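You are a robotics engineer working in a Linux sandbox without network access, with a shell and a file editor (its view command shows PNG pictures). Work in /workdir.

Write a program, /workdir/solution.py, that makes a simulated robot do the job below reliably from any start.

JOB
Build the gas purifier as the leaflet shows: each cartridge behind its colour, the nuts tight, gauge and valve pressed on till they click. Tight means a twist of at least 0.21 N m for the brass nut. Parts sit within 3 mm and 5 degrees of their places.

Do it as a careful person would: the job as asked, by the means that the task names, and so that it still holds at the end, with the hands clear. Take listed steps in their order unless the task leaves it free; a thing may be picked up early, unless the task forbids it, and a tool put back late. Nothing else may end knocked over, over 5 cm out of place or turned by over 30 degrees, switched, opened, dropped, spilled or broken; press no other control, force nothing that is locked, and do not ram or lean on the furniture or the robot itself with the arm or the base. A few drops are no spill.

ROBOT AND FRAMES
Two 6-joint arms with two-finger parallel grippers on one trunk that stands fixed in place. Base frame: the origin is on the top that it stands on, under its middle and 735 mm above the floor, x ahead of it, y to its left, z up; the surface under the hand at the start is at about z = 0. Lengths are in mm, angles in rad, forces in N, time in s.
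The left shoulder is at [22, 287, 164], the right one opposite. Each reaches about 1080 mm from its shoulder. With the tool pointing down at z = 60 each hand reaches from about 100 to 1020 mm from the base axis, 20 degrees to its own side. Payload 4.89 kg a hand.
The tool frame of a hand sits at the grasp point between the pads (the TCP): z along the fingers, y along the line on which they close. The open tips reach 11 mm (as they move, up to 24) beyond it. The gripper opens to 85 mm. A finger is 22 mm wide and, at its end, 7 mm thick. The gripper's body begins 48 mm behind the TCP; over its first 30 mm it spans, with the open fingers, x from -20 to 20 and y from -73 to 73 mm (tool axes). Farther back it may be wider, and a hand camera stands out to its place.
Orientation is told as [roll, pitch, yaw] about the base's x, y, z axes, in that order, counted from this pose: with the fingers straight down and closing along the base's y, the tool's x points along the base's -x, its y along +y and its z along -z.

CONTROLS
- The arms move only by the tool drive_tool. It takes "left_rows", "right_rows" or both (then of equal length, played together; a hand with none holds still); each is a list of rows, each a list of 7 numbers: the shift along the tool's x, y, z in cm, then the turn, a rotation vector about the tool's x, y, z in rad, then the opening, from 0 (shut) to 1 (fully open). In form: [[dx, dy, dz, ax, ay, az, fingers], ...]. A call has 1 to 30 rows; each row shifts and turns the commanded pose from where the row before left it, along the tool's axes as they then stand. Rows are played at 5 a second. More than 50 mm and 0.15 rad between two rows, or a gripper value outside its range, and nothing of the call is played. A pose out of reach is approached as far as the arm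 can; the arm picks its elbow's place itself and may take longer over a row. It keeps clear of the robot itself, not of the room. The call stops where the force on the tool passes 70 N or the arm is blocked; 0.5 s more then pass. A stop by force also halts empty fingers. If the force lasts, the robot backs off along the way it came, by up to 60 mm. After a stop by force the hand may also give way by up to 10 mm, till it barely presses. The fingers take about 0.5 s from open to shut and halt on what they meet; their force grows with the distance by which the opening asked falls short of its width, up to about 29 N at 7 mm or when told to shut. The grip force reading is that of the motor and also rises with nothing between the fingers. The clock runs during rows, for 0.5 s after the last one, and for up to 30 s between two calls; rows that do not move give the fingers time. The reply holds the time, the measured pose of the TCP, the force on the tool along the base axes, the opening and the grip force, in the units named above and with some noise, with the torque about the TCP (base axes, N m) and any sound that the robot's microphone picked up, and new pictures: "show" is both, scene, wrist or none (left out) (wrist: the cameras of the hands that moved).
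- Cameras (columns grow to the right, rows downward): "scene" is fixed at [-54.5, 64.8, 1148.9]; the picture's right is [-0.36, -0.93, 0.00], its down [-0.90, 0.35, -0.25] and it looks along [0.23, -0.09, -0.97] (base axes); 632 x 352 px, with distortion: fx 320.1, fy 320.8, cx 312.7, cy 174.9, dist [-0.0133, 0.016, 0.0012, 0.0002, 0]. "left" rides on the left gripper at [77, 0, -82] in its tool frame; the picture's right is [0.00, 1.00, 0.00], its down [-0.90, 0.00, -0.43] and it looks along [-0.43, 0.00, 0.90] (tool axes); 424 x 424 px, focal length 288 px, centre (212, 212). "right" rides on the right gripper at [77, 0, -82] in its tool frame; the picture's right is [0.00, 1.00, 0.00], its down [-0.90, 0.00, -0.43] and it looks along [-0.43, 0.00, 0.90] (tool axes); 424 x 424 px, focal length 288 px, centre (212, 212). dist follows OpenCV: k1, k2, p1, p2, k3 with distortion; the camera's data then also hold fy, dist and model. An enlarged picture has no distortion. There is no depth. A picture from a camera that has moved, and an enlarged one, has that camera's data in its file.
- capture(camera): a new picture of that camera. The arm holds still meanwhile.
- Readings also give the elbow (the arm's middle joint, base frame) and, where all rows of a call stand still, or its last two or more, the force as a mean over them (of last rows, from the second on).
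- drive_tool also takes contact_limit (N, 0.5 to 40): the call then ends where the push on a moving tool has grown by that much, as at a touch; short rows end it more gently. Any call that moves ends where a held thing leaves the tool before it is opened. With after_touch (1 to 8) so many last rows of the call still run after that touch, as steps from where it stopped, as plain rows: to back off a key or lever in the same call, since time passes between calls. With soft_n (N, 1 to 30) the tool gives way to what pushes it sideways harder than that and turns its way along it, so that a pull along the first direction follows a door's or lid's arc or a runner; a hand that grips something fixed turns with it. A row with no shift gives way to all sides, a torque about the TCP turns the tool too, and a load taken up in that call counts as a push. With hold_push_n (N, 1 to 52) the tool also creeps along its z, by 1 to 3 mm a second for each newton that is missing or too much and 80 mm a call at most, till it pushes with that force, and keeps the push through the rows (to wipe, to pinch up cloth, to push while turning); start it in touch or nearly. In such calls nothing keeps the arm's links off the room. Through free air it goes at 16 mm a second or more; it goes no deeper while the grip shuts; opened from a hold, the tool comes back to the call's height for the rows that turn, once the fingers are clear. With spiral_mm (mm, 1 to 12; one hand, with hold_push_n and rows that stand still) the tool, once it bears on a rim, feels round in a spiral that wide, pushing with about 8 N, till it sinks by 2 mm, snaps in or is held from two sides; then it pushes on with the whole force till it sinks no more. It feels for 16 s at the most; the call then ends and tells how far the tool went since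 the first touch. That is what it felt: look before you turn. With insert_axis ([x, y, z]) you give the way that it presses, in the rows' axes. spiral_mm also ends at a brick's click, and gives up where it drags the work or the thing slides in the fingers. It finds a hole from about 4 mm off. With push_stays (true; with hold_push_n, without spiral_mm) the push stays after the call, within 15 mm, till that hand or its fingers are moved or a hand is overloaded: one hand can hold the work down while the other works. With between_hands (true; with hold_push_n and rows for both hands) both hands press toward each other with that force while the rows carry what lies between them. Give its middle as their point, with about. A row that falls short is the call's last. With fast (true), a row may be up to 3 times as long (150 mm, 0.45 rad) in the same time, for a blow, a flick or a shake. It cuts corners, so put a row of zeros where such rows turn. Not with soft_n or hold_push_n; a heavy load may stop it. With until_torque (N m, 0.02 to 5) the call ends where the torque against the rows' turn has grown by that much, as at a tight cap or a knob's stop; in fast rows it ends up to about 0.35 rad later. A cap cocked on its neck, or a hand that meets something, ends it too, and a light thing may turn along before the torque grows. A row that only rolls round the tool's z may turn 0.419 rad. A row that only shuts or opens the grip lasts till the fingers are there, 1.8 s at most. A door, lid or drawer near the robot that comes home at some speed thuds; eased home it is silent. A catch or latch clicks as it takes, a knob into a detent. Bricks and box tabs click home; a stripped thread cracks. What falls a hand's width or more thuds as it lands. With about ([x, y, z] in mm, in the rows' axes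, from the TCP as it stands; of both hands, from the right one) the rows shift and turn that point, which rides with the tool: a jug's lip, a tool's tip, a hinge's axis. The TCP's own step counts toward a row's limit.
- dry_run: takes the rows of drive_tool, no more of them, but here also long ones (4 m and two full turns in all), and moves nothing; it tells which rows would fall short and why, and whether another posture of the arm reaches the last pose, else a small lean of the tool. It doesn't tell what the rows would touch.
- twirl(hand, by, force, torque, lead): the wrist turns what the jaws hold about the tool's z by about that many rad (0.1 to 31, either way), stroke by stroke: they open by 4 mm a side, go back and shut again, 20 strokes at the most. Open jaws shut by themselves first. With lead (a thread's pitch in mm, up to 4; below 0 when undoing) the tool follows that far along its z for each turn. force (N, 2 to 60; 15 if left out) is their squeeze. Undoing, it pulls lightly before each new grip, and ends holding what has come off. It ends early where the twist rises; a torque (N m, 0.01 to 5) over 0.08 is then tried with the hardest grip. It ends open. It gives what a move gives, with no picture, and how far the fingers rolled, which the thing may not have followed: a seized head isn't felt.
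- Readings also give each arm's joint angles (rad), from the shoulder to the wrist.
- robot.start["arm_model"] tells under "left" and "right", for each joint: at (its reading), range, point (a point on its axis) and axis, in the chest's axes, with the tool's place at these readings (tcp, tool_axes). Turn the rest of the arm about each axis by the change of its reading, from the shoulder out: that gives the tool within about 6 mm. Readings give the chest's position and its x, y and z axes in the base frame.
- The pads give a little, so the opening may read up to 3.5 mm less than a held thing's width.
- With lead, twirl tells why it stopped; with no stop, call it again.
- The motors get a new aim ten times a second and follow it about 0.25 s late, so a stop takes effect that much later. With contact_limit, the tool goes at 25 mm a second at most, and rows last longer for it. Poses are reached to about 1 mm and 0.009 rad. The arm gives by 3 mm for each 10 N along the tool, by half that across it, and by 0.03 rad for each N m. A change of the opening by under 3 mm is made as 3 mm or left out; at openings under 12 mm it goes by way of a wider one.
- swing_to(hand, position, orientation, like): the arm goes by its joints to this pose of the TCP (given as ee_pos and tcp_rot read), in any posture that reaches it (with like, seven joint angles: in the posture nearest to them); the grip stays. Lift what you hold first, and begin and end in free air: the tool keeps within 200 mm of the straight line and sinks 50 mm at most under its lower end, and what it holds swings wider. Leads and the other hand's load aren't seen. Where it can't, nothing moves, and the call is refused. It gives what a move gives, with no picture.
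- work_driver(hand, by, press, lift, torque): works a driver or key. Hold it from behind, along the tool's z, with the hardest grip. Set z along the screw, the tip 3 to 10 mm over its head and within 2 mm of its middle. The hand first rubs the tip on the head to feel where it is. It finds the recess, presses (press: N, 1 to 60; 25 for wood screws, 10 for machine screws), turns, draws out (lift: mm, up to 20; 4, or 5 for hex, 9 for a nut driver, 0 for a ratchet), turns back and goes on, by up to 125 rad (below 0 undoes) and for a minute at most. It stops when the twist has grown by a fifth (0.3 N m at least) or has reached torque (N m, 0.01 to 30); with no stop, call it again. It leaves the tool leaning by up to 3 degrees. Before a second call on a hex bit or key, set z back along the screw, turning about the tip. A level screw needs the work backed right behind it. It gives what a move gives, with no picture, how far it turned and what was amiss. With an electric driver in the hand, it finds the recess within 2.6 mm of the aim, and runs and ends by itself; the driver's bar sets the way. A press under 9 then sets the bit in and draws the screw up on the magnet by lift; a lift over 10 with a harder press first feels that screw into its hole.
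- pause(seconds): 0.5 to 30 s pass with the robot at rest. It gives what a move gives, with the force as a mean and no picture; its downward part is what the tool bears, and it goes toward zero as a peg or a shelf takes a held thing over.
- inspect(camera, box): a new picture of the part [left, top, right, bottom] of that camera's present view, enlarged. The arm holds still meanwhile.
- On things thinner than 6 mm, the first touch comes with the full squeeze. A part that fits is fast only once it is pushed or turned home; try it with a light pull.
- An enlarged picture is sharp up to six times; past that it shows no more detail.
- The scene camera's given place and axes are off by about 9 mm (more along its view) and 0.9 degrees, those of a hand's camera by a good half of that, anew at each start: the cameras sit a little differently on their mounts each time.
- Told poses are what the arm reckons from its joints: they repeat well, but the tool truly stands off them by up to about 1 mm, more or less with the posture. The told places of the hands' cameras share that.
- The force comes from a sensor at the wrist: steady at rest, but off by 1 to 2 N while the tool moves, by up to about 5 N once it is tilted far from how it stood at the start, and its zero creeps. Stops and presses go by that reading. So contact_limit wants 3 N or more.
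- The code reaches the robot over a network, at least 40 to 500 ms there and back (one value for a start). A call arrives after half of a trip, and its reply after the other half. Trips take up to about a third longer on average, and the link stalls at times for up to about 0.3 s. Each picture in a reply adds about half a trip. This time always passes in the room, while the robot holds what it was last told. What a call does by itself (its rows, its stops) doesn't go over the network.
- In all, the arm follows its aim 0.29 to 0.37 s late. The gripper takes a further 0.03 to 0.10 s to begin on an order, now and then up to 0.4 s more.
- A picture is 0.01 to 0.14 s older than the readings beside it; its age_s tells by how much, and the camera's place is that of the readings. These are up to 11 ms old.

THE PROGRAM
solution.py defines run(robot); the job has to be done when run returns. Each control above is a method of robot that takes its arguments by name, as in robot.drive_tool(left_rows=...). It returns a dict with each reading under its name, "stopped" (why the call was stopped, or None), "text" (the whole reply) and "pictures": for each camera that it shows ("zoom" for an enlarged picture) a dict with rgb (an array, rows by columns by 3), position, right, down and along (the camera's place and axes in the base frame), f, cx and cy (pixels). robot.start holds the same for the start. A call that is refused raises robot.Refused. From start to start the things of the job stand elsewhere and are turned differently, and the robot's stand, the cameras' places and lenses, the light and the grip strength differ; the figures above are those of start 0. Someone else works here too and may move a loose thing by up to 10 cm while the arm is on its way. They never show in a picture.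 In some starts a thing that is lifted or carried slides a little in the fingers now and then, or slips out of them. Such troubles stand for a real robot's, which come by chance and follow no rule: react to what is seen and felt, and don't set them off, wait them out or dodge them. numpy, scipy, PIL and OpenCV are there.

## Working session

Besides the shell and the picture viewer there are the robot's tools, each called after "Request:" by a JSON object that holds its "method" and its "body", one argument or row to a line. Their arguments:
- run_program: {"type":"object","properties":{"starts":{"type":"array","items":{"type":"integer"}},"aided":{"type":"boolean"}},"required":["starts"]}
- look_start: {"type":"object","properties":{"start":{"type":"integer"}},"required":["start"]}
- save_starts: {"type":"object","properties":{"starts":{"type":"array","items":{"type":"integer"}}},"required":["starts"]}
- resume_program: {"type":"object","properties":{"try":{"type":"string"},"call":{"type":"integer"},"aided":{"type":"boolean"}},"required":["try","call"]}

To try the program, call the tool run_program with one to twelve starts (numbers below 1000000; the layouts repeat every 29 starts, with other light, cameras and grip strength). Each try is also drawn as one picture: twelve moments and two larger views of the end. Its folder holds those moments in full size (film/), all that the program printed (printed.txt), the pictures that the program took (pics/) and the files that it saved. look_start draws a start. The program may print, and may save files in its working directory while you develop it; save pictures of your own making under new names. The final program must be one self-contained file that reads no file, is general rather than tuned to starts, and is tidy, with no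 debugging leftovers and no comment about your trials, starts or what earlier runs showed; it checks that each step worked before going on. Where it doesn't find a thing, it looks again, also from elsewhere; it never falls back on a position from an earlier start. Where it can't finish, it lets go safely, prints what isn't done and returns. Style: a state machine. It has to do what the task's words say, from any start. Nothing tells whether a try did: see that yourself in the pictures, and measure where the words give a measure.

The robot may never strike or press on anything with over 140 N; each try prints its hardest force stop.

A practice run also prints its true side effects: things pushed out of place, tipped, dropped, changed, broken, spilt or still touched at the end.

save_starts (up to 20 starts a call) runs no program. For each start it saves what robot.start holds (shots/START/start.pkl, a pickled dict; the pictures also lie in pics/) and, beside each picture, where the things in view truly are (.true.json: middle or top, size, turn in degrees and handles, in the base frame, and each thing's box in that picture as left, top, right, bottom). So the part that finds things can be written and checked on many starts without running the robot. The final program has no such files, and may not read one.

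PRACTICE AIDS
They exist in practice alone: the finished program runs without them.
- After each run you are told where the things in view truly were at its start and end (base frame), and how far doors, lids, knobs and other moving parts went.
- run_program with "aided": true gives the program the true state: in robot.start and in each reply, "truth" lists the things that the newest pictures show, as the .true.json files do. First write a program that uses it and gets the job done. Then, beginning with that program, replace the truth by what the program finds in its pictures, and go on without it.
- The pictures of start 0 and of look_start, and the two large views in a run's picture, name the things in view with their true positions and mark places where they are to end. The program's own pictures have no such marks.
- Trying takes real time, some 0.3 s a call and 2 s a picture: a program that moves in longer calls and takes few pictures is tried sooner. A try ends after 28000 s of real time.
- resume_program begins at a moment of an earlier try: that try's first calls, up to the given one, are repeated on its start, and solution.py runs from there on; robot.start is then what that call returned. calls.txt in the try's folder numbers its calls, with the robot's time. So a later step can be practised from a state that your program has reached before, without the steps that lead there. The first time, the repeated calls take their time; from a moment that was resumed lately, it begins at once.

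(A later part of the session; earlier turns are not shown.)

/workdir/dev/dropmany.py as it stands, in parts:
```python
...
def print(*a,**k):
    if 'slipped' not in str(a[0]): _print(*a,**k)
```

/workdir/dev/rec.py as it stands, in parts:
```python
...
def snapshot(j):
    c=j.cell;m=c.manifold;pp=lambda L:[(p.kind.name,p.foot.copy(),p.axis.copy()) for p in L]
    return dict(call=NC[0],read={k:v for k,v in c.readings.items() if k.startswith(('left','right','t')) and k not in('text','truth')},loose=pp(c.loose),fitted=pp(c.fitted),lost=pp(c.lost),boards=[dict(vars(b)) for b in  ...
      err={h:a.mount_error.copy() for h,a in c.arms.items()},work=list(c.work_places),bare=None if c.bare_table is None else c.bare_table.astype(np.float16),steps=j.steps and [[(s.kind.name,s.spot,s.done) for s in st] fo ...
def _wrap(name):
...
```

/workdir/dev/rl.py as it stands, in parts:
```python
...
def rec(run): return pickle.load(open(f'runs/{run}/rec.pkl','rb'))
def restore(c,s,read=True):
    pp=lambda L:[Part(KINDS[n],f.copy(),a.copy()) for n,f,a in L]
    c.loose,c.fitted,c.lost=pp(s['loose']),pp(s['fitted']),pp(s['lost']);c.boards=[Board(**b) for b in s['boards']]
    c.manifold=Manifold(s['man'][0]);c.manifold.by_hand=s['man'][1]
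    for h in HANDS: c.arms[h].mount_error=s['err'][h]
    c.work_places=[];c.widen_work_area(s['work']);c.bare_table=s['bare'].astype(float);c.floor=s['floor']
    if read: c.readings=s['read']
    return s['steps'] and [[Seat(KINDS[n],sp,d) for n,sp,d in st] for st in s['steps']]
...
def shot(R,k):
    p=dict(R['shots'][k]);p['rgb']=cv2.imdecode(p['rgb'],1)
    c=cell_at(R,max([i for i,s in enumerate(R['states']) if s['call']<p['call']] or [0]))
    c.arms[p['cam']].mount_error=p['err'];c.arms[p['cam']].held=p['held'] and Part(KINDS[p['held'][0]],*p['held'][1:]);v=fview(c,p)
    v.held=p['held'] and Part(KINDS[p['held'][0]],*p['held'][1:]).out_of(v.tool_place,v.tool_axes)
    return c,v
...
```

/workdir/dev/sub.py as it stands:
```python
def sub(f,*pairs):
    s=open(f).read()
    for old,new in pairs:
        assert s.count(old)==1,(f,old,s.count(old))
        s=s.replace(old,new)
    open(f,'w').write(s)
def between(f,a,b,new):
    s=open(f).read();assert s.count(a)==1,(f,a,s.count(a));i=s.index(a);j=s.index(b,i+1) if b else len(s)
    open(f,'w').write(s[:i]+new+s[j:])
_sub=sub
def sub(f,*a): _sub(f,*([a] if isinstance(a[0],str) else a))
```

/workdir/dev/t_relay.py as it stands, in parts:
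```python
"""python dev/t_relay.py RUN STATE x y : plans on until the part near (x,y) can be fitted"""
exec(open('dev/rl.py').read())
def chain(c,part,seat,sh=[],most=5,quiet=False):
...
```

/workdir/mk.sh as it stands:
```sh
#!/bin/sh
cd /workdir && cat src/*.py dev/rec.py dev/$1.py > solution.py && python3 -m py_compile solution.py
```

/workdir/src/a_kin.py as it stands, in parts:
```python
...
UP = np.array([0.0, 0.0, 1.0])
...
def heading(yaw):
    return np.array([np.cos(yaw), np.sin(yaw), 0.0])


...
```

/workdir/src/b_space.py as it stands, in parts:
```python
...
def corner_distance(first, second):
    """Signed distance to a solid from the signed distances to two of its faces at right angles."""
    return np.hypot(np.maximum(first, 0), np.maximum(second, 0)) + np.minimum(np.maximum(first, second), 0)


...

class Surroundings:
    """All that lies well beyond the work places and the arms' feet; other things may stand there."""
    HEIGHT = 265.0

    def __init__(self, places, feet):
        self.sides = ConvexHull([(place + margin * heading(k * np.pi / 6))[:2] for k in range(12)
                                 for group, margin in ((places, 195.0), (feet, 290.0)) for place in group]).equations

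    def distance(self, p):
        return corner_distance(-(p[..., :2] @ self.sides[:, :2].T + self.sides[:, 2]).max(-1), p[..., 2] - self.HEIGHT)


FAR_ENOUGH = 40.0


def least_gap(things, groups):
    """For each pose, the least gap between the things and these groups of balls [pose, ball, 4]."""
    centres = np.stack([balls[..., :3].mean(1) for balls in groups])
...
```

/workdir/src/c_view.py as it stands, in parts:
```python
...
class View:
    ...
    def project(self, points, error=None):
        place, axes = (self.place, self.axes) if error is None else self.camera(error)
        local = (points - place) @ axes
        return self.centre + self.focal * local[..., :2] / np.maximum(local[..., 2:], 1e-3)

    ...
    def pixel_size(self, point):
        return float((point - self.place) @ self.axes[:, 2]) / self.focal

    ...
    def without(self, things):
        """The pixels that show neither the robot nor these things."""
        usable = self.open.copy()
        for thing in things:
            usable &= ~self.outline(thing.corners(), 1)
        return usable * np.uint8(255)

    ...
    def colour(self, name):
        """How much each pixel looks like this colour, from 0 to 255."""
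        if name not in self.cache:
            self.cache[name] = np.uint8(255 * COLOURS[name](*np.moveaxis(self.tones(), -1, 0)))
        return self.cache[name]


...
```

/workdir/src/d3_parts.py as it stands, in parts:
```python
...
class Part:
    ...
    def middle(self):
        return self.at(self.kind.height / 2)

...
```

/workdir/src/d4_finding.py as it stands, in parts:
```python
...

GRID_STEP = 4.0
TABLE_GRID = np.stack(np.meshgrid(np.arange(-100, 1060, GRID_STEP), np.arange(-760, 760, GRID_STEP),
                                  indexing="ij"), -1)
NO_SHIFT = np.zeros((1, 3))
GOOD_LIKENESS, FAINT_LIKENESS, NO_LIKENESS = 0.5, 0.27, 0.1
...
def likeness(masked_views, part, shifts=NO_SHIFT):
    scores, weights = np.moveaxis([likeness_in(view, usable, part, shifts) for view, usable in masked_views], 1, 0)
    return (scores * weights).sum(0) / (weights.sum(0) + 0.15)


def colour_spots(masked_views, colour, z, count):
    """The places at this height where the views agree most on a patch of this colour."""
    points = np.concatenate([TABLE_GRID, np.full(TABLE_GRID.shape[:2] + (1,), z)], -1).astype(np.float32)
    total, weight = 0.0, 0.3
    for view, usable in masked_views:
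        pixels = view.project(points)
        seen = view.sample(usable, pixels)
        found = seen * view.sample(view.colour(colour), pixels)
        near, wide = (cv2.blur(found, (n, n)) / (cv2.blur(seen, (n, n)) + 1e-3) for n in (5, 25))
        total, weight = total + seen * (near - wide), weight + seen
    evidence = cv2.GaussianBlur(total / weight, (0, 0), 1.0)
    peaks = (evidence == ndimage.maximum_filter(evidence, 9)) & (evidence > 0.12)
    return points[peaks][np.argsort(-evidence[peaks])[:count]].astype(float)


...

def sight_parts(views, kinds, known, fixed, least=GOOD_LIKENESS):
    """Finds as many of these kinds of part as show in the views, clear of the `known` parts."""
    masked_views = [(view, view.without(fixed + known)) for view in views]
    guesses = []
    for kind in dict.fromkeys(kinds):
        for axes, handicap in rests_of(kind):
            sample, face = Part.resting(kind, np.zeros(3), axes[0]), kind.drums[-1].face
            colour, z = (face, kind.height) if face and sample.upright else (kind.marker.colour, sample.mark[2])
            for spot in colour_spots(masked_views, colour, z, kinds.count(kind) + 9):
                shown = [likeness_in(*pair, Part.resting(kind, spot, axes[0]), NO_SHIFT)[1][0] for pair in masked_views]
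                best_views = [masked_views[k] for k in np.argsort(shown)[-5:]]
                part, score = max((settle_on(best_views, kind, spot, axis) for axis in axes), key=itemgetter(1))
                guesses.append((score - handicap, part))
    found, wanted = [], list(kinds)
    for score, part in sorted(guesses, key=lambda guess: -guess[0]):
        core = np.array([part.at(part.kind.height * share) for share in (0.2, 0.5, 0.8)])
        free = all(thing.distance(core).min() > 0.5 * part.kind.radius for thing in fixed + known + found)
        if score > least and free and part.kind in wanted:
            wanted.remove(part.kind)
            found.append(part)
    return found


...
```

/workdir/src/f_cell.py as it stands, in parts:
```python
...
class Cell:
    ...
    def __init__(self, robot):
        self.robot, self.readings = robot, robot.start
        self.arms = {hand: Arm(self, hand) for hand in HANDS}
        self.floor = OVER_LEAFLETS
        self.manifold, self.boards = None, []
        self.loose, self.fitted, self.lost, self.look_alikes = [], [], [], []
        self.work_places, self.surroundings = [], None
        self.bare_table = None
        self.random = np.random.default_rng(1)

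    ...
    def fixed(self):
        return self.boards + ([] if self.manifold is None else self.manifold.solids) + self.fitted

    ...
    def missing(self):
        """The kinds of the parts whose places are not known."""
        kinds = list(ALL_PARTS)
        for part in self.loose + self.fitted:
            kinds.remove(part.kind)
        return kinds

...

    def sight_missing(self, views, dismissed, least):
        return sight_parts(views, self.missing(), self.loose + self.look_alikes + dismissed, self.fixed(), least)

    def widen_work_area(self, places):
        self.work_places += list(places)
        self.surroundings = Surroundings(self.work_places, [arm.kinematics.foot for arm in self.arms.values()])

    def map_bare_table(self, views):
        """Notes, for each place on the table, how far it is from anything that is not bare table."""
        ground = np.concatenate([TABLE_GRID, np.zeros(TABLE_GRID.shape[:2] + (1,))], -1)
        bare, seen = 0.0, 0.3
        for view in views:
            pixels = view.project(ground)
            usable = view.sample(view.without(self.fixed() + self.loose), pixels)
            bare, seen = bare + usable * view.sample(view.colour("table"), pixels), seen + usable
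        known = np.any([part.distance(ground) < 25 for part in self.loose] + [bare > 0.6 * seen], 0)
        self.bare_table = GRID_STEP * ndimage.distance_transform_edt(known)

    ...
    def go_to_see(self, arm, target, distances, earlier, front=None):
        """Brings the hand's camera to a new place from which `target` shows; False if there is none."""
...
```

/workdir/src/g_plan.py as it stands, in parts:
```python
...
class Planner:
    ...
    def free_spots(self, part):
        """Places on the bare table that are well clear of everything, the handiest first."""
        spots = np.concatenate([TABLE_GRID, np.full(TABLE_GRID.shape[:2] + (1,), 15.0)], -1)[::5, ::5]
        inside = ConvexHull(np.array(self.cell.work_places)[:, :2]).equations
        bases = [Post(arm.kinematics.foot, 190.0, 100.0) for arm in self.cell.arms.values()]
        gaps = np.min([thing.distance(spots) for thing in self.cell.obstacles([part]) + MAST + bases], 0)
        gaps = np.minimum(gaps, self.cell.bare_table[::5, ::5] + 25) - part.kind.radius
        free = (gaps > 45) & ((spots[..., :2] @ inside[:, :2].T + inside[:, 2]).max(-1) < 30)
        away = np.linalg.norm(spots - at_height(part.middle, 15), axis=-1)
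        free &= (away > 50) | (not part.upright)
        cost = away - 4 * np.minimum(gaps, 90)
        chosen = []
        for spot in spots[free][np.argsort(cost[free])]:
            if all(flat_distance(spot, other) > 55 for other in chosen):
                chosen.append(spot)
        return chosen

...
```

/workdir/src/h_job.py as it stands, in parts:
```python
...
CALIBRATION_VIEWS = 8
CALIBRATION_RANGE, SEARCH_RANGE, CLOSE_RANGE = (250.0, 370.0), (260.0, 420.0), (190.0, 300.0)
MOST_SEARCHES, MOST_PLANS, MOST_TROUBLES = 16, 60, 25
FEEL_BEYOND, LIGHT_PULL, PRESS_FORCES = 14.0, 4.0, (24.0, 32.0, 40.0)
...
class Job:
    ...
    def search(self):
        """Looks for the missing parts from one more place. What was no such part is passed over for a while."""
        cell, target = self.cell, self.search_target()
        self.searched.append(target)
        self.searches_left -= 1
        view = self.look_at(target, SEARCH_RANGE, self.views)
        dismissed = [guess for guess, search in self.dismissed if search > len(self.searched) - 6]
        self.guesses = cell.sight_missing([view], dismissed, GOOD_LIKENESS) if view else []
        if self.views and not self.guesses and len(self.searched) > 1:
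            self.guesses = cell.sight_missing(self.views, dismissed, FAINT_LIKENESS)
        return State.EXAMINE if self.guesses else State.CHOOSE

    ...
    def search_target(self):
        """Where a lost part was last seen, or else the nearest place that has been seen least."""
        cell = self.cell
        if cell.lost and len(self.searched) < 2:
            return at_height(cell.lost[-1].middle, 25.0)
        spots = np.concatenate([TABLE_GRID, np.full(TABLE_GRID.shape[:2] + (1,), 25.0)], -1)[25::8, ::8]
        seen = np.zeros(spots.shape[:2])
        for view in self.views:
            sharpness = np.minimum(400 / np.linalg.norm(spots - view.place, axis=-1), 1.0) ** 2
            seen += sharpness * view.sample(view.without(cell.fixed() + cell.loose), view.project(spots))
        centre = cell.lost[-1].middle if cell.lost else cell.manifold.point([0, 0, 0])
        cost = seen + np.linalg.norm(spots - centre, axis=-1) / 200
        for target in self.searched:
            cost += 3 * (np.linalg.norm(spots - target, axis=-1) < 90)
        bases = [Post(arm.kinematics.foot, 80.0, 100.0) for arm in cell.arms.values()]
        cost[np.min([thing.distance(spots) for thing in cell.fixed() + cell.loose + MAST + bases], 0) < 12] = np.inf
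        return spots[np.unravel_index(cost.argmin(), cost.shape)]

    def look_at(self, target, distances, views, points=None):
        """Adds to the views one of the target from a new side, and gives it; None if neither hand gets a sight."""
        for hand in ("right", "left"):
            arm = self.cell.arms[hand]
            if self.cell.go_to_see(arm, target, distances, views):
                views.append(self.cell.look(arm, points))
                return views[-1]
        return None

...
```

```bash
cd /workdir && cat > /tmp/p.py <<'EOF'
import sys;sys.path.insert(0,'dev')
from sub import *
between('src/d4_finding.py','GRID_STEP = 4.0','NO_SHIFT =','''GRID_STEP = 4.0
WIDE_GRID = np.moveaxis(np.mgrid[-100:1060:GRID_STEP, -1280:1280:GRID_STEP, 0:1], 0, -1)[:, :, 0]
WORK_GRID = WIDE_GRID[:, np.abs(WIDE_GRID[0, :, 1] + GRID_STEP / 2) < 760]
''')
sub('src/d4_finding.py',('''def colour_spots(masked_views, colour, z, count):
    """The places at this height where the views agree most on a patch of this colour."""
    points = np.concatenate([TABLE_GRID, np.full(TABLE_GRID.shape[:2] + (1,), z)], -1).astype(np.float32)
''','''def colour_spots(masked_views, colour, points, count):
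    """The points of a level grid where the views agree most on a patch of this colour."""
'''),('points[peaks][np.argsort(-evidence[peaks])[:count]].astype(float)','points[peaks][np.argsort(-evidence[peaks])[:count]]'),
('def sight_parts(views, kinds, known, fixed, least=GOOD_LIKENESS):','def sight_parts(views, kinds, known, fixed, grid=WORK_GRID, least=GOOD_LIKENESS):'),
('as show in the views, clear of the `known` parts.','as the views show on the grid, clear of the `known` parts.'),
('colour_spots(masked_views, colour, z, kinds.count(kind) + 9)','colour_spots(masked_views, colour, grid + z * UP, kinds.count(kind) + 9)'))
sub('src/f_cell.py',('''        ground = np.concatenate([TABLE_GRID, np.zeros(TABLE_GRID.shape[:2] + (1,))], -1)
''',''),('view.project(ground)','view.project(WORK_GRID)'),('part.distance(ground)','part.distance(WORK_GRID)'),
('''    def sight_missing(self, views, dismissed, least):
        return sight_parts(views, self.missing(), self.loose + self.look_alikes + dismissed, self.fixed(), least)
''','''    def sight_missing(self, views, dismissed, grid, least):
        return sight_parts(views, self.missing(), self.loose + self.look_alikes + dismissed, self.fixed(), grid, least)
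'''),
('''        self.work_places += list(places)
        self.surroundings = Surroundings(self.work_places, [arm.kinematics.foot for arm in self.arms.values()])
''','''        """Lets the hands come down round these places, but not on the way to one that lies far out."""
        for place in places:
            far_out = self.surroundings and self.surroundings.distance(place) < 0
            (self.outposts if far_out else self.work_places).append(place)
        feet = [arm.kinematics.foot for arm in self.arms.values()]
        self.surroundings = Surroundings(self.work_places, feet, self.outposts)
'''),
('self.work_places, self.surroundings = [], None','self.work_places, self.outposts, self.surroundings = [], [], None'))
between('src/b_space.py','class Surroundings:','FAR_ENOUGH =','''class Surroundings:
    """All that lies well beyond the work places, the arms' feet and the outposts; other things may stand there."""
    HEIGHT = 265.0

    def __init__(self, places, feet, outposts):
        self.sides = ConvexHull([(place + margin * heading(k * np.pi / 6))[:2] for k in range(12)
                                 for group, margin in ((places, 195.0), (feet, 290.0)) for place in group]).equations
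        self.outposts = list(outposts)

    def distance(self, p):
        side = -(p[..., :2] @ self.sides[:, :2].T + self.sides[:, 2]).max(-1)
        for place in self.outposts:
            side = np.maximum(side, 240.0 - np.hypot(p[..., 0] - place[0], p[..., 1] - place[1]))
        return corner_distance(side, p[..., 2] - self.HEIGHT)


''')
sub('src/g_plan.py','np.concatenate([TABLE_GRID, np.full(TABLE_GRID.shape[:2] + (1,), 15.0)], -1)[::5, ::5]','WORK_GRID[::5, ::5] + 15 * UP')
sub('src/h_job.py',('np.concatenate([TABLE_GRID, np.full(TABLE_GRID.shape[:2] + (1,), 25.0)], -1)[25::8, ::8]','WIDE_GRID[25::8, ::8] + 25 * UP'),
('''        self.guesses = cell.sight_missing([view], dismissed, GOOD_LIKENESS) if view else []
''','''        grid = WIDE_GRID if len(self.searched) > 3 else WORK_GRID
        self.guesses = cell.sight_missing([view], dismissed, grid, GOOD_LIKENESS) if view else []
'''),('cell.sight_missing(self.views, dismissed, FAINT_LIKENESS)','cell.sight_missing(self.views, dismissed, grid, FAINT_LIKENESS)'),
('''        """Adds to the views one of the target from a new side, and gives it; None if neither hand gets a sight."""
        for hand in ("right", "left"):
            arm = self.cell.arms[hand]
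            if self.cell.go_to_see(arm, target, distances, views):''','''        """Adds to the views one of the target from a new side, and gives it; None if neither hand gets a sight."""
        for span, hand in product((distances, FAR_RANGE), ("right", "left")):
            arm = self.cell.arms[hand]
            if self.cell.go_to_see(arm, target, span, views):'''),
('CALIBRATION_RANGE, SEARCH_RANGE, CLOSE_RANGE = (250.0, 370.0), (260.0, 420.0), (190.0, 300.0)\n','CLOSE_RANGE, CALIBRATION_RANGE, SEARCH_RANGE, FAR_RANGE = (190.0, 300.0), (250.0, 370.0), (260.0, 420.0), (380.0, 520.0)\n'))
sub('dev/rl.py','c.work_places=[];c.widen_work_area(s[\'work\'])','c.work_places=[];c.surroundings=None;c.outposts=list(s.get(\'outposts\',[]));c.widen_work_area(s[\'work\'])')
sub('dev/rec.py','work=list(c.work_places),','work=list(c.work_places),outposts=list(c.outposts),')
EOF
python3 /tmp/p.py && cat > /tmp/t.py <<'EOF'
exec(open('dev/rl.py').read())
print(WIDE_GRID.shape,WORK_GRID.shape,WORK_GRID[0,0],WORK_GRID[-1,-1])
R=rec('034_start204');V=[]
for k in range(37,56):
    c,v=shot(R,k)
    if v.focal>300: continue
    V.append(v);px=v.project(np.array([86,943,15.]));t=time.time()
    f=lambda L:[(p.middle.round().tolist(),round(likeness([(w,w.without(c.fixed()+c.loose)) for w in L],p)[0],2)) for p in c.sight_missing(L,[],WIDE_GRID,.27)]
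    print(k,px.round(),round(v.pixel_size(np.array([86,943,15.])),1),f([v]),f(V),round(time.time()-t,1))
EOF
python3 /tmp/t.py | sed 's/np.float64//g'
```

```text
(290, 640, 3) (290, 380, 3) [-100. -760.    0.] [1056.  756.    0.]
37 [490. 508.] 1.7 [] [] 0.2
38 [ 1.44466397e+08 -1.25342131e+08] -0.4 [] [] 0.3
39 [ -799. -3654.] 0.2 [] [] 0.4
40 [ 20. 309.] 2.1 [([64.0, 942.0, 15.0], (0.46))] [([96.0, 932.0, 15.0], (0.43))] 0.9
41 [ 85. 486.] 2.5 [] [([96.0, 932.0, 15.0], (0.43))] 0.9
42 [-742. -398.] 0.7 [([-82.0, 214.0, 15.0], (0.38))] [([64.0, 942.0, 15.0], (0.46))] 0.7
43 [-403.  126.] 0.9 [([-86.0, 591.0, 42.0], (0.38))] [([64.0, 942.0, 15.0], (0.46))] 0.7
44 [-249.  508.] 1.4 [] [([64.0, 942.0, 15.0], (0.46))] 0.8
45 [ -18. -163.] 1.1 [] [([96.0, 932.0, 15.0], (0.43))] 0.8
46 [-389. -223.] 1.5 [] [([96.0, 932.0, 15.0], (0.43))] 0.8
47 [1966. -316.] 0.5 [] [([96.0, 932.0, 15.0], (0.43))] 0.9
48 [ -607. -1181.] 0.6 [] [([-80.0, 604.0, 15.0], (0.39))] 1.0
49 [-47. 332.] 2.4 [([-72.0, 131.0, 42.0], (0.31))] [([-72.0, 131.0, 42.0], (0.31))] 1.0
52 [832. 198.] 1.0 [] [] 0.8
53 [970. 488.] 1.3 [] [] 0.6
54 [-291. -204.] 1.5 [] [] 0.6
55 [-86. 810.] 1.3 [([780.0, 503.0, 42.0], (0.38))] [] 0.9
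```

```bash
cd /workdir && ls && wc -l src/*.py && cat mk.sh && ls runs 2>/dev/null | tail; ls -d */ | head -50
```

```text
__pycache__
dev
mk.sh
pics
runs
shots
solution.py
src
start0
v
   195 src/a_kin.py
   112 src/b_space.py
   288 src/c_view.py
   166 src/d1_manifold.py
    96 src/d2_boards.py
   187 src/d3_parts.py
   240 src/d4_finding.py
   267 src/e_motion.py
   197 src/f_cell.py
   335 src/g_plan.py
   470 src/h_job.py
  2553 total
#!/bin/sh
cd /workdir && cat src/*.py dev/rec.py dev/$1.py > solution.py && python3 -m py_compile solution.py
034_start202
034_start203
034_start204
034_start205
034_start206
034_start207
034_start208
034_start209
035_start23
036_start0
__pycache__/
dev/
pics/
runs/
shots/
src/
start0/
v/
```

```bash
cd /workdir && cat src/h_job.py
```

```text
# ---------------------------------------------------------------- the job

FIRST_LOOKS = ((-0.1, 0.0), (-0.6, 0.0), (-0.6, 0.5))
OVERVIEWS = {"right": ((0.0, -0.55), (0.0, -0.1), (0.6, -0.1), (0.6, -0.6), (1.15, -0.6), (1.15, -0.2), (-0.6, -0.6)),
             "left": ((0.5, -0.6), (0.5, -0.1), (0.0, -0.1), (0.0, -0.55), (-0.7, -0.6))}
CALIBRATION_VIEWS = 8
CLOSE_RANGE, CALIBRATION_RANGE, SEARCH_RANGE, FAR_RANGE = (190.0, 300.0), (250.0, 370.0), (260.0, 420.0), (380.0, 520.0)
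MOST_SEARCHES, MOST_PLANS, MOST_TROUBLES = 16, 60, 25
FEEL_BEYOND, LIGHT_PULL, PRESS_FORCES = 14.0, 4.0, (24.0, 32.0, 40.0)
THREAD_PITCH, THREAD_START, TIGHT_TORQUE = 1.25, 151.5, 0.3
STARTING_PUSH, STARTING_TURN = 6.0, 2.0
SEAT_TOLERANCE, MOST_SWING = 2.5, 0.06


class State(Enum):
    SURVEY = auto()
    CALIBRATE = auto()
    CHOOSE = auto()
    SEARCH = auto()
    EXAMINE = auto()
    APPROACH = auto()
    GRASP = auto()
    CARRY = auto()
    SET_DOWN = auto()
    ALIGN = auto()
    LOWER = auto()
    THREAD = auto()
    TIGHTEN = auto()
    PRESS = auto()
    RELEASE = auto()
    VERIFY = auto()
    RECOVER = auto()
    WITHDRAW = auto()
    DONE = auto()


class Job:
    """The state machine: each state is a method of its name that gives the next state."""

    def __init__(self, robot):
        self.cell = Cell(robot)
        self.steps = None
        self.plan, self.thorough, self.plans_made, self.troubles = None, False, 0, 0
        self.shunned, self.views = [], []
        self.searched, self.guesses, self.dismissed = [], [], []
        self.searches_left = MOST_SEARCHES
        self.grip, self.fastened = None, False

    def run(self):
        state = State.SURVEY
        while state is not State.DONE:
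            try:
                state = getattr(self, state.name.lower())()
            except Trouble as trouble:
                print(f"{state.name.lower()}: {trouble}")
                self.troubles += 1
                if self.plan and state is not State.CARRY:
                    self.shun(self.plan.pick if state in (State.APPROACH, State.GRASP) else self.plan.place)
                state = State.RECOVER if self.troubles < MOST_TROUBLES + 5 else State.WITHDRAW

    # -- getting to know the cell

    def survey(self):
        """Looks over the table from high up. The arms turn only after a first look for tall things."""
        cell, self.views = self.cell, []
        for arm in cell.arms.values():
            inward = next((angle for angle in arm.joints[0] - np.arange(0, 1, 0.05)
                           if arm.clearance(high_pose(angle))[0] > 0), arm.joints[0])
            for lean, sway in FIRST_LOOKS:
                if arm.route(high_pose(inward, lean, sway)) is not None:
                    arm.travel(high_pose(inward, lean, sway))
                    self.views.append(cell.look(arm))
            cell.park(arm)
        self.take_stock(TALL_PARTS)
        for hand, poses in OVERVIEWS.items():
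            for pose in poses + cell.random.normal(0, 0.15 * min(self.troubles, 1), np.shape(poses)):
                if cell.reach(cell.arms[hand], high_pose(*pose)):
                    self.views.append(cell.look(cell.arms[hand]))
            self.take_stock(TALL_PARTS if hand == "right" else ALL_PARTS)
        if cell.manifold is None:
            raise Trouble("the manifold is not to be seen")
        cell.floor = 0.0
        cell.widen_work_area([part.middle for part in cell.loose] + list(cell.manifold.envelope().corners()))
        cell.map_bare_table(self.views)
        return State.CHOOSE

    def take_stock(self, kinds):
        """Finds the manifold, the leaflets and these kinds of part in the views so far."""
        cell = self.cell
        values, share = max(map(spot_manifold, self.views), key=lambda spotted: spotted[1], default=(None, 0.0))
        if share > 0.5:
            cell.manifold = Manifold(values)
            for view in self.views:
                cell.manifold.add_view(view)
            cell.manifold.calibrate(cell.arms)
            for view in self.views:
                view.refresh()
        points = raised_points(self.views)
        if cell.manifold is not None:
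            points = points[cell.manifold.envelope().distance(points) > 20]
        cell.boards = find_boards(points)
        cell.loose = sight_parts(self.views, kinds, [], cell.fixed())

    def calibrate(self):
        """Measures the manifold and both cameras from close views, and reads the colour labels."""
        cell, manifold = self.cell, self.cell.manifold
        middle, front = manifold.point([-20, 0, 55]), -heading(manifold.yaw)
        for arm in cell.arms.values():
            views = []
            for _ in range(CALIBRATION_VIEWS):
                if cell.go_to_see(arm, middle, CALIBRATION_RANGE, views):
                    views.append(cell.look(arm, manifold.envelope().corners()))
                    manifold.add_view(views[-1])
        manifold.calibrate(cell.arms)
        for hand in ("right", "right", "left", "left", "right"):
            arm, views = cell.arms[hand], [view for view, _ in manifold.views]
            if manifold.read_labels() is None and cell.go_to_see(arm, middle, SEARCH_RANGE, views, front):
                manifold.add_view(cell.look(arm, manifold.envelope().corners()))
        colours = manifold.read_labels()
        manifold.views.clear()
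        if colours is None:
            self.troubles += MOST_TROUBLES // 3
            raise Trouble("the colour labels cannot be read")
        self.steps = [[Seat(CARTRIDGES[colour], rod) for colour, rod in zip(colours, RODS)],
                      *([Seat(kind, rod) for rod in RODS] for kind in (SLEEVE, LID, NUT)),
                      [Seat(VALVE, RELIEF_PORT), Seat(GAUGE, GAUGE_PORT)]]
        return State.CHOOSE

    def search(self):
        """Looks for the missing parts from one more place. What was no such part is passed over for a while."""
        cell, target = self.cell, self.search_target()
        self.searched.append(target)
        self.searches_left -= 1
        view = self.look_at(target, SEARCH_RANGE, self.views)
        dismissed = [guess for guess, search in self.dismissed if search > len(self.searched) - 6]
        grid = WIDE_GRID if len(self.searched) > 3 else WORK_GRID
        self.guesses = cell.sight_missing([view], dismissed, grid, GOOD_LIKENESS) if view else []
        if self.views and not self.guesses and len(self.searched) > 1:
            self.guesses = cell.sight_missing(self.views, dismissed, grid, FAINT_LIKENESS)
        return State.EXAMINE if self.guesses else State.CHOOSE

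    def examine(self):
        """Looks closely, from two or three sides, whether a likeness is the missing part and how it rests."""
        cell, guess, views, part = self.cell, self.guesses.pop(0), [], None
        extent = Post(guess.middle, np.hypot(guess.kind.radius, guess.kind.height / 2), guess.kind.height)
        with cell.supposing(None, guess):
            while not part and len(views) < 3 and self.look_at(guess.middle, CLOSE_RANGE, views, extent.corners()):
                part = identify(views, guess, cell.fixed() + cell.loose) if len(views) > 1 else None
        if part:
            cell.add_found(part)
        else:
            self.dismissed.append((guess, len(self.searched)))
        return State.EXAMINE if self.guesses else State.CHOOSE

    def search_target(self):
        """Where a lost part was last seen, or else the nearest place that has been seen least."""
        cell = self.cell
        if cell.lost and len(self.searched) < 2:
            return at_height(cell.lost[-1].middle, 25.0)
        spots = WIDE_GRID[25::8, ::8] + 25 * UP
        seen = np.zeros(spots.shape[:2])
        for view in self.views:
            sharpness = np.minimum(400 / np.linalg.norm(spots - view.place, axis=-1), 1.0) ** 2
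            seen += sharpness * view.sample(view.without(cell.fixed() + cell.loose), view.project(spots))
        centre = cell.lost[-1].middle if cell.lost else cell.manifold.point([0, 0, 0])
        cost = seen + np.linalg.norm(spots - centre, axis=-1) / 200
        for target in self.searched:
            cost += 3 * (np.linalg.norm(spots - target, axis=-1) < 90)
        bases = [Post(arm.kinematics.foot, 80.0, 100.0) for arm in cell.arms.values()]
        cost[np.min([thing.distance(spots) for thing in cell.fixed() + cell.loose + MAST + bases], 0) < 12] = np.inf
        return spots[np.unravel_index(cost.argmin(), cost.shape)]

    def look_at(self, target, distances, views, points=None):
        """Adds to the views one of the target from a new side, and gives it; None if neither hand gets a sight."""
        for span, hand in product((distances, FAR_RANGE), ("right", "left")):
            arm = self.cell.arms[hand]
            if self.cell.go_to_see(arm, target, span, views):
                views.append(self.cell.look(arm, points))
                return views[-1]
        return None

    # -- deciding

    def choose(self):
        """Finds what is missing first; then plans the next move of the leaflet's first open step."""
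        cell, self.plan = self.cell, None
        if self.troubles >= MOST_TROUBLES or self.plans_made >= MOST_PLANS:
            return State.WITHDRAW
        if cell.missing() and self.searches_left > 0:
            return State.SEARCH
        if self.steps is None:
            return State.CALIBRATE
        if not cell.missing():
            self.searched, self.dismissed, self.views, self.searches_left = [], [], [], MOST_SEARCHES
        seats = next(filter(None, ([seat for seat in step if not seat.done] for step in self.steps)), [])
        self.plan, self.thorough = Planner(cell, self.shunned).next_plan(seats), False
        if self.plan is None or self.plan.room < FAIR_ROOM:
            plan = Planner(cell, self.shunned, thorough=True).next_plan(seats)
            if plan and (self.plan is None or plan.room > self.plan.room):
                self.plan, self.thorough = plan, True
        self.plans_made += 1
        return State.APPROACH if self.plan else State.WITHDRAW

    # -- taking a part

    def approach(self):
        """Goes over the part, and looks from two heights whether it and its neighbours are still there."""
        cell, plan, arm = self.cell, self.plan, self.plan.arm
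        taken = max(either_end(plan.part), key=lambda part: part.axis @ plan.pick.axes @ plan.hold.axis)
        plan.part.foot, plan.part.axis = taken.foot, taken.axis
        cell.park(cell.arms[OTHER[arm.name]], plan.parking)
        arm.set_opening(plan.pick.opening)
        arm.travel(plan.pick.far_joints(arm))
        known, view = len(cell.loose), cell.look(arm)
        cell.recheck(view)
        if len(cell.loose) == known and self.follow_part(view, 16):
            arm.go(plan.pick.backed(plan.pick.clear), plan.pick.axes)
            if self.follow_part(cell.look(arm, plan.part.corners()), 6):
                return State.GRASP
            arm.go(plan.pick.backed(plan.pick.far))
        if len(cell.loose) < known:
            self.views, self.searches_left = [], self.searches_left + 2
        return State.CHOOSE

    def follow_part(self, view, within):
        """Moves the grasp to where the view shows the part; False if a new plan is needed."""
        cell, plan, part = self.cell, self.plan, self.plan.part
        found = measure_resting(view, part, cell.fixed() + cell.loose, within)
        if found is None:
            self.shun(plan.pick)
            cell.lose(part)
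            if sum(flat_distance(position, plan.pick.position) < 25 for _, position, _ in self.shunned) > 4:
                cell.look_alikes.append(part)
            return False
        before, part.foot, part.axis = part.axis, found.foot, found.axis
        axes = turn_between(before * [1, 1, 0], part.axis * [1, 1, 0]) @ plan.pick.axes
        same_rest = before @ part.axis > 0.3 and abs(before[2] - part.axis[2]) < 0.05
        pick = Planner(cell, [], self.thorough).pick_anew(plan, axes) if same_rest else None
        if pick is None or pick.room < min(plan.pick.room - 2, FAIR_ROOM):
            return False
        plan.pick = pick
        return True

    def shun(self, stance):
        self.shunned.append((self.plan.arm.name, stance.position, stance.axes))

    def grasp(self):
        """Takes the part and lifts it."""
        plan = self.plan
        self.take(plan.part, plan.pick, plan.pick.position)
        self.cell.loose.remove(plan.part)
        plan.arm.go(plan.pick.backed(plan.pick.far))
        return State.CARRY

    def take(self, part, stance, position):
        """Comes down round the part, shuts the fingers, and notes how it shows between them."""
        arm, self.fastened = self.plan.arm, False
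        arm.settle(position + stance.clear * stance.way, stance.axes)
        if arm.feel(-stance.way, stance.clear, 0.0, 3.0) and np.linalg.norm(arm.position - position) > 2:
            raise Trouble(f"the hand met something on its way to the {part.kind.name}")
        arm.settle(position, stance.axes)
        hold = part.into(arm.position, arm.axes)
        arm.set_opening(0)
        if not arm.grips(part.kind):
            raise Trouble(f"the fingers did not shut on the {part.kind.name}")
        arm.held = Part(hold.kind, hold.foot * [1, 0, 1], unit(hold.axis * [1, 0, 1]))
        self.grip = Grip(self.cell.look(arm, arm.carried().corners()), arm.held)

    def check_grip(self):
        """Looks whether the part has moved between the pads; False if that cannot be told."""
        arm = self.plan.arm
        seen = self.grip.measure(self.cell.look(arm, self.grip.held.out_of(arm.position, arm.axes).corners()))
        arm.held = seen or arm.held
        return seen is not None

    def carry(self):
        """Takes the part over its place. One that has shifted too much to be fitted is taken back."""
        plan, arm = self.plan, self.plan.arm
        arm.travel(plan.place.far_joints(arm))
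        seen = self.check_grip()
        if not seen:
            self.shun(plan.place)
        if plan.seat and not (seen and np.linalg.norm(arm.held.axis - plan.hold.axis) < MOST_SWING):
            raise Trouble(f"the {plan.part.kind.name} has shifted in the fingers")
        return State.ALIGN if plan.seat else State.SET_DOWN

    # -- putting a part in its place

    def set_down(self):
        """Lowers the part until the table bears it, and lets go."""
        arm, place, outcome = self.plan.arm, self.plan.place, self.plan.outcome
        axes = turn_between(place.axes @ arm.held.axis, outcome.axis) @ place.axes
        arm.go(outcome.foot - axes @ arm.held.foot + 30 * place.way, axes)
        if not arm.feel(-place.way, 30.0, FEEL_BEYOND):
            raise Trouble(f"the {outcome.kind.name} did not come to rest on the table")
        self.cell.loose.append(Part.resting(outcome.kind, arm.carried().middle, outcome.axis).settled())
        self.let_go(place)
        return State.CHOOSE

    def let_go(self, stance):
        arm = self.plan.arm
        arm.held = None
        arm.set_opening(stance.opening)
        self.draw_back(stance)

    def draw_back(self, stance):
        arm = self.plan.arm
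        arm.go(arm.position + max((stance.backed(stance.far) - arm.position) @ stance.way, 0.0) * stance.way)

    def seat_point(self, height):
        return self.cell.manifold.point([*self.plan.seat.spot, height], self.plan.arm.name)

    def align(self):
        """Holds the part upright just over its rod or port."""
        plan, arm = self.plan, self.plan.arm
        axes = turn_between(plan.place.axes @ arm.held.axis, UP) @ plan.place.axes
        entry = self.seat_point(self.cell.manifold.pins[plan.seat.spot].top + 4)
        arm.settle(entry - axes @ arm.held.foot, axes, arm.held.foot)
        return State.LOWER

    def lower(self):
        """Lowers the part until it bears; where that is on an edge, feels round for the way in."""
        arm, kind = self.plan.arm, self.plan.seat.kind
        deepest, highest = {NUT: (NUT.seat, THREAD_START + 1.8), GAUGE: (GAUGE.seat, PORT_TOP - 5),
                            VALVE: (VALVE.seat, PORT_TOP - 5)}.get(kind, (kind.seat, kind.seat + SEAT_TOLERANCE))
        for spiral in (3.0, 5.0, None):
            if not arm.feel(-UP, arm.carried().foot[2] - deepest, FEEL_BEYOND):
                break
            self.check_grip()
            if min(arm.carried().foot[2], self.grip.held.out_of(arm.position, arm.axes).foot[2]) < highest:
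                return {NUT: State.THREAD, GAUGE: State.PRESS, VALVE: State.PRESS}.get(kind, State.RELEASE)
            if spiral:
                arm.push(9.0, spiral_mm=spiral, insert_axis=(-UP @ arm.axes).tolist())
                arm.go(arm.position + 2 * UP)
                highest = max(highest, kind.seat + 2 * SEAT_TOLERANCE)
        raise Trouble(f"the {kind.name} does not go down on its place")

    def thread(self):
        """Starts the nut under a light push, and keeps hold of it until a light pull shows that it has caught."""
        arm = self.plan.arm
        for _ in range(2):
            arm.push(STARTING_PUSH)
            ahead = arm.free_roll(STARTING_TURN)
            back = arm.free_roll(ahead - STARTING_TURN)
            for angle in filter(None, (back, ahead - back)):
                arm.roll(angle, hold_push_n=STARTING_PUSH)
            if self.holds_fast():
                return State.TIGHTEN
        raise Trouble("the nut does not catch the thread")

    def tighten(self):
        """Screws the nut down, setting the hand back on the rod's line between calls."""
        arm, hold = self.plan.arm, self.plan.hold
        height, arm.held = THREAD_START - 0.4, None
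        for turns in (0.5, 2.5, 2.5, 1.5, 1.5, 1.5, 1.5):
            reply = self.cell.call("twirl", hand=arm.name, by=2 * np.pi * turns, lead=THREAD_PITCH,
                                   torque=TIGHT_TORQUE)
            arm.asked_opening = arm.opening
            self.fastened = "torque asked" in (reply["stopped"] or "")
            if self.fastened:
                return State.RELEASE
            if "nothing" in (reply["stopped"] or ""):
                break
            height = max(height - abs(reply["fingers rolled"]) / (2 * np.pi) * THREAD_PITCH, NUT.seat + 1)
            arm.settle(self.seat_point(height + hold.foot[2]), turn_between(arm.axes[:, 2], -UP) @ arm.axes)
        raise Trouble("the nut does not come tight")

    def press(self):
        """Presses the gauge or valve on until it clicks, and tries it with a light pull."""
        arm = self.plan.arm
        for force in PRESS_FORCES:
            clicked = "snap" in arm.push(force)["text"]
            home = arm.carried().foot[2] < arm.held.kind.seat + SEAT_TOLERANCE
            self.fastened = (clicked or home) and self.holds_fast()
            if self.fastened:
                return State.RELEASE
        raise Trouble(f"the {arm.held.kind.name} does not click on")

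    def holds_fast(self):
        """Whether the part in the hand stands a light pull."""
        arm = self.plan.arm
        for _ in range(14):
            arm.go(arm.position + 1.0 * UP)
            if arm.reading("force")[2] < -LIGHT_PULL:
                arm.go(arm.position - 1.5 * UP)
                return True
        return False

    def release(self):
        self.let_go(self.plan.place)
        return State.VERIFY

    def verify(self):
        """Checks in pictures that the part sits on its place. One that sits high or loose is taken again."""
        cell, plan, arm, kind = self.cell, self.plan, self.plan.arm, self.plan.seat.kind
        part, seen, self.views = Part(kind, self.seat_point(kind.seat), UP), None, []
        with cell.supposing(None, Part(kind, part.at(8.0), UP)):
            for again in range(3):
                if again and not cell.go_to_see(arm, part.at(kind.height), CLOSE_RANGE, self.views):
                    break
                self.views.append(cell.look(arm, part.corners()))
                seen = measure_seated(self.views[-1], part, cell.loose[:-1] + cell.boards) or seen
                if seen and abs(seen.foot[2] - part.foot[2]) < SEAT_TOLERANCE:
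                    break
            if seen:
                arm.travel(plan.place.far_joints(arm))
        if seen is None:
            cell.lose(Part.resting(kind, part.foot, UP))
            return State.CHOOSE
        rise = seen.foot[2] - part.foot[2]
        if rise < SEAT_TOLERANCE + 1.5 if self.fastened else rise < SEAT_TOLERANCE and kind not in FASTENERS:
            plan.seat.done = True
            cell.fitted.append(part)
            self.searches_left += 2
            return State.CHOOSE
        self.troubles += 1
        if self.troubles >= MOST_TROUBLES:
            return State.WITHDRAW
        self.take(seen, plan.place, plan.place.position + rise * UP)
        return State.LOWER

    # -- setbacks and the end

    def recover(self):
        """Backs the hand away. A part still in it goes back on the table; any other is sought anew."""
        cell, plan = self.cell, self.plan
        if plan is None:
            return State.CHOOSE if cell.surroundings else State.SURVEY
        arm, kind = plan.arm, plan.part.kind
        gaps = [flat_distance(stance.position, arm.position) for stance in (plan.pick, plan.place)]
        stance = (plan.pick, plan.place)[int(np.argmin(gaps))] if min(gaps) < 60 else None
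        taken = plan.part not in cell.loose and kind in cell.missing()
        on_seat = taken and plan.seat and gaps[1] < 25
        if arm.held and arm.grips(kind):
            if stance:
                self.draw_back(stance)
            self.plan = Planner(cell, self.shunned).put_back(plan)
            return State.CARRY if self.plan else State.WITHDRAW
        if on_seat:
            return State.RELEASE
        if taken:
            cell.lose(Part.resting(kind, arm.position, UP))
            self.views, self.searches_left = [], self.searches_left + 2
        arm.held = None
        arm.set_opening(plan.pick.opening)
        if stance:
            self.draw_back(stance)
        return State.CHOOSE

    def withdraw(self):
        """Leaves the hands empty and high over the work, and tells what is not done."""
        for arm in self.cell.arms.values():
            try:
                if arm.held:
                    arm.feel(-UP, arm.carried().corners()[:, 2].min(), FEEL_BEYOND)
                    arm.held = None
                    arm.set_opening(arm.opening + AMPLE_SLACK)
                self.cell.park(arm)
            except Trouble as trouble:
                print(trouble)
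        left = ["all of it"] if self.steps is None else [seat.kind.name for step in self.steps for seat in step
                                                         if not seat.done]
        print(f"Not done: {', '.join(left)}." if left else "The purifier is built.")
        return State.DONE


def run(robot):
    Job(robot).run()
```

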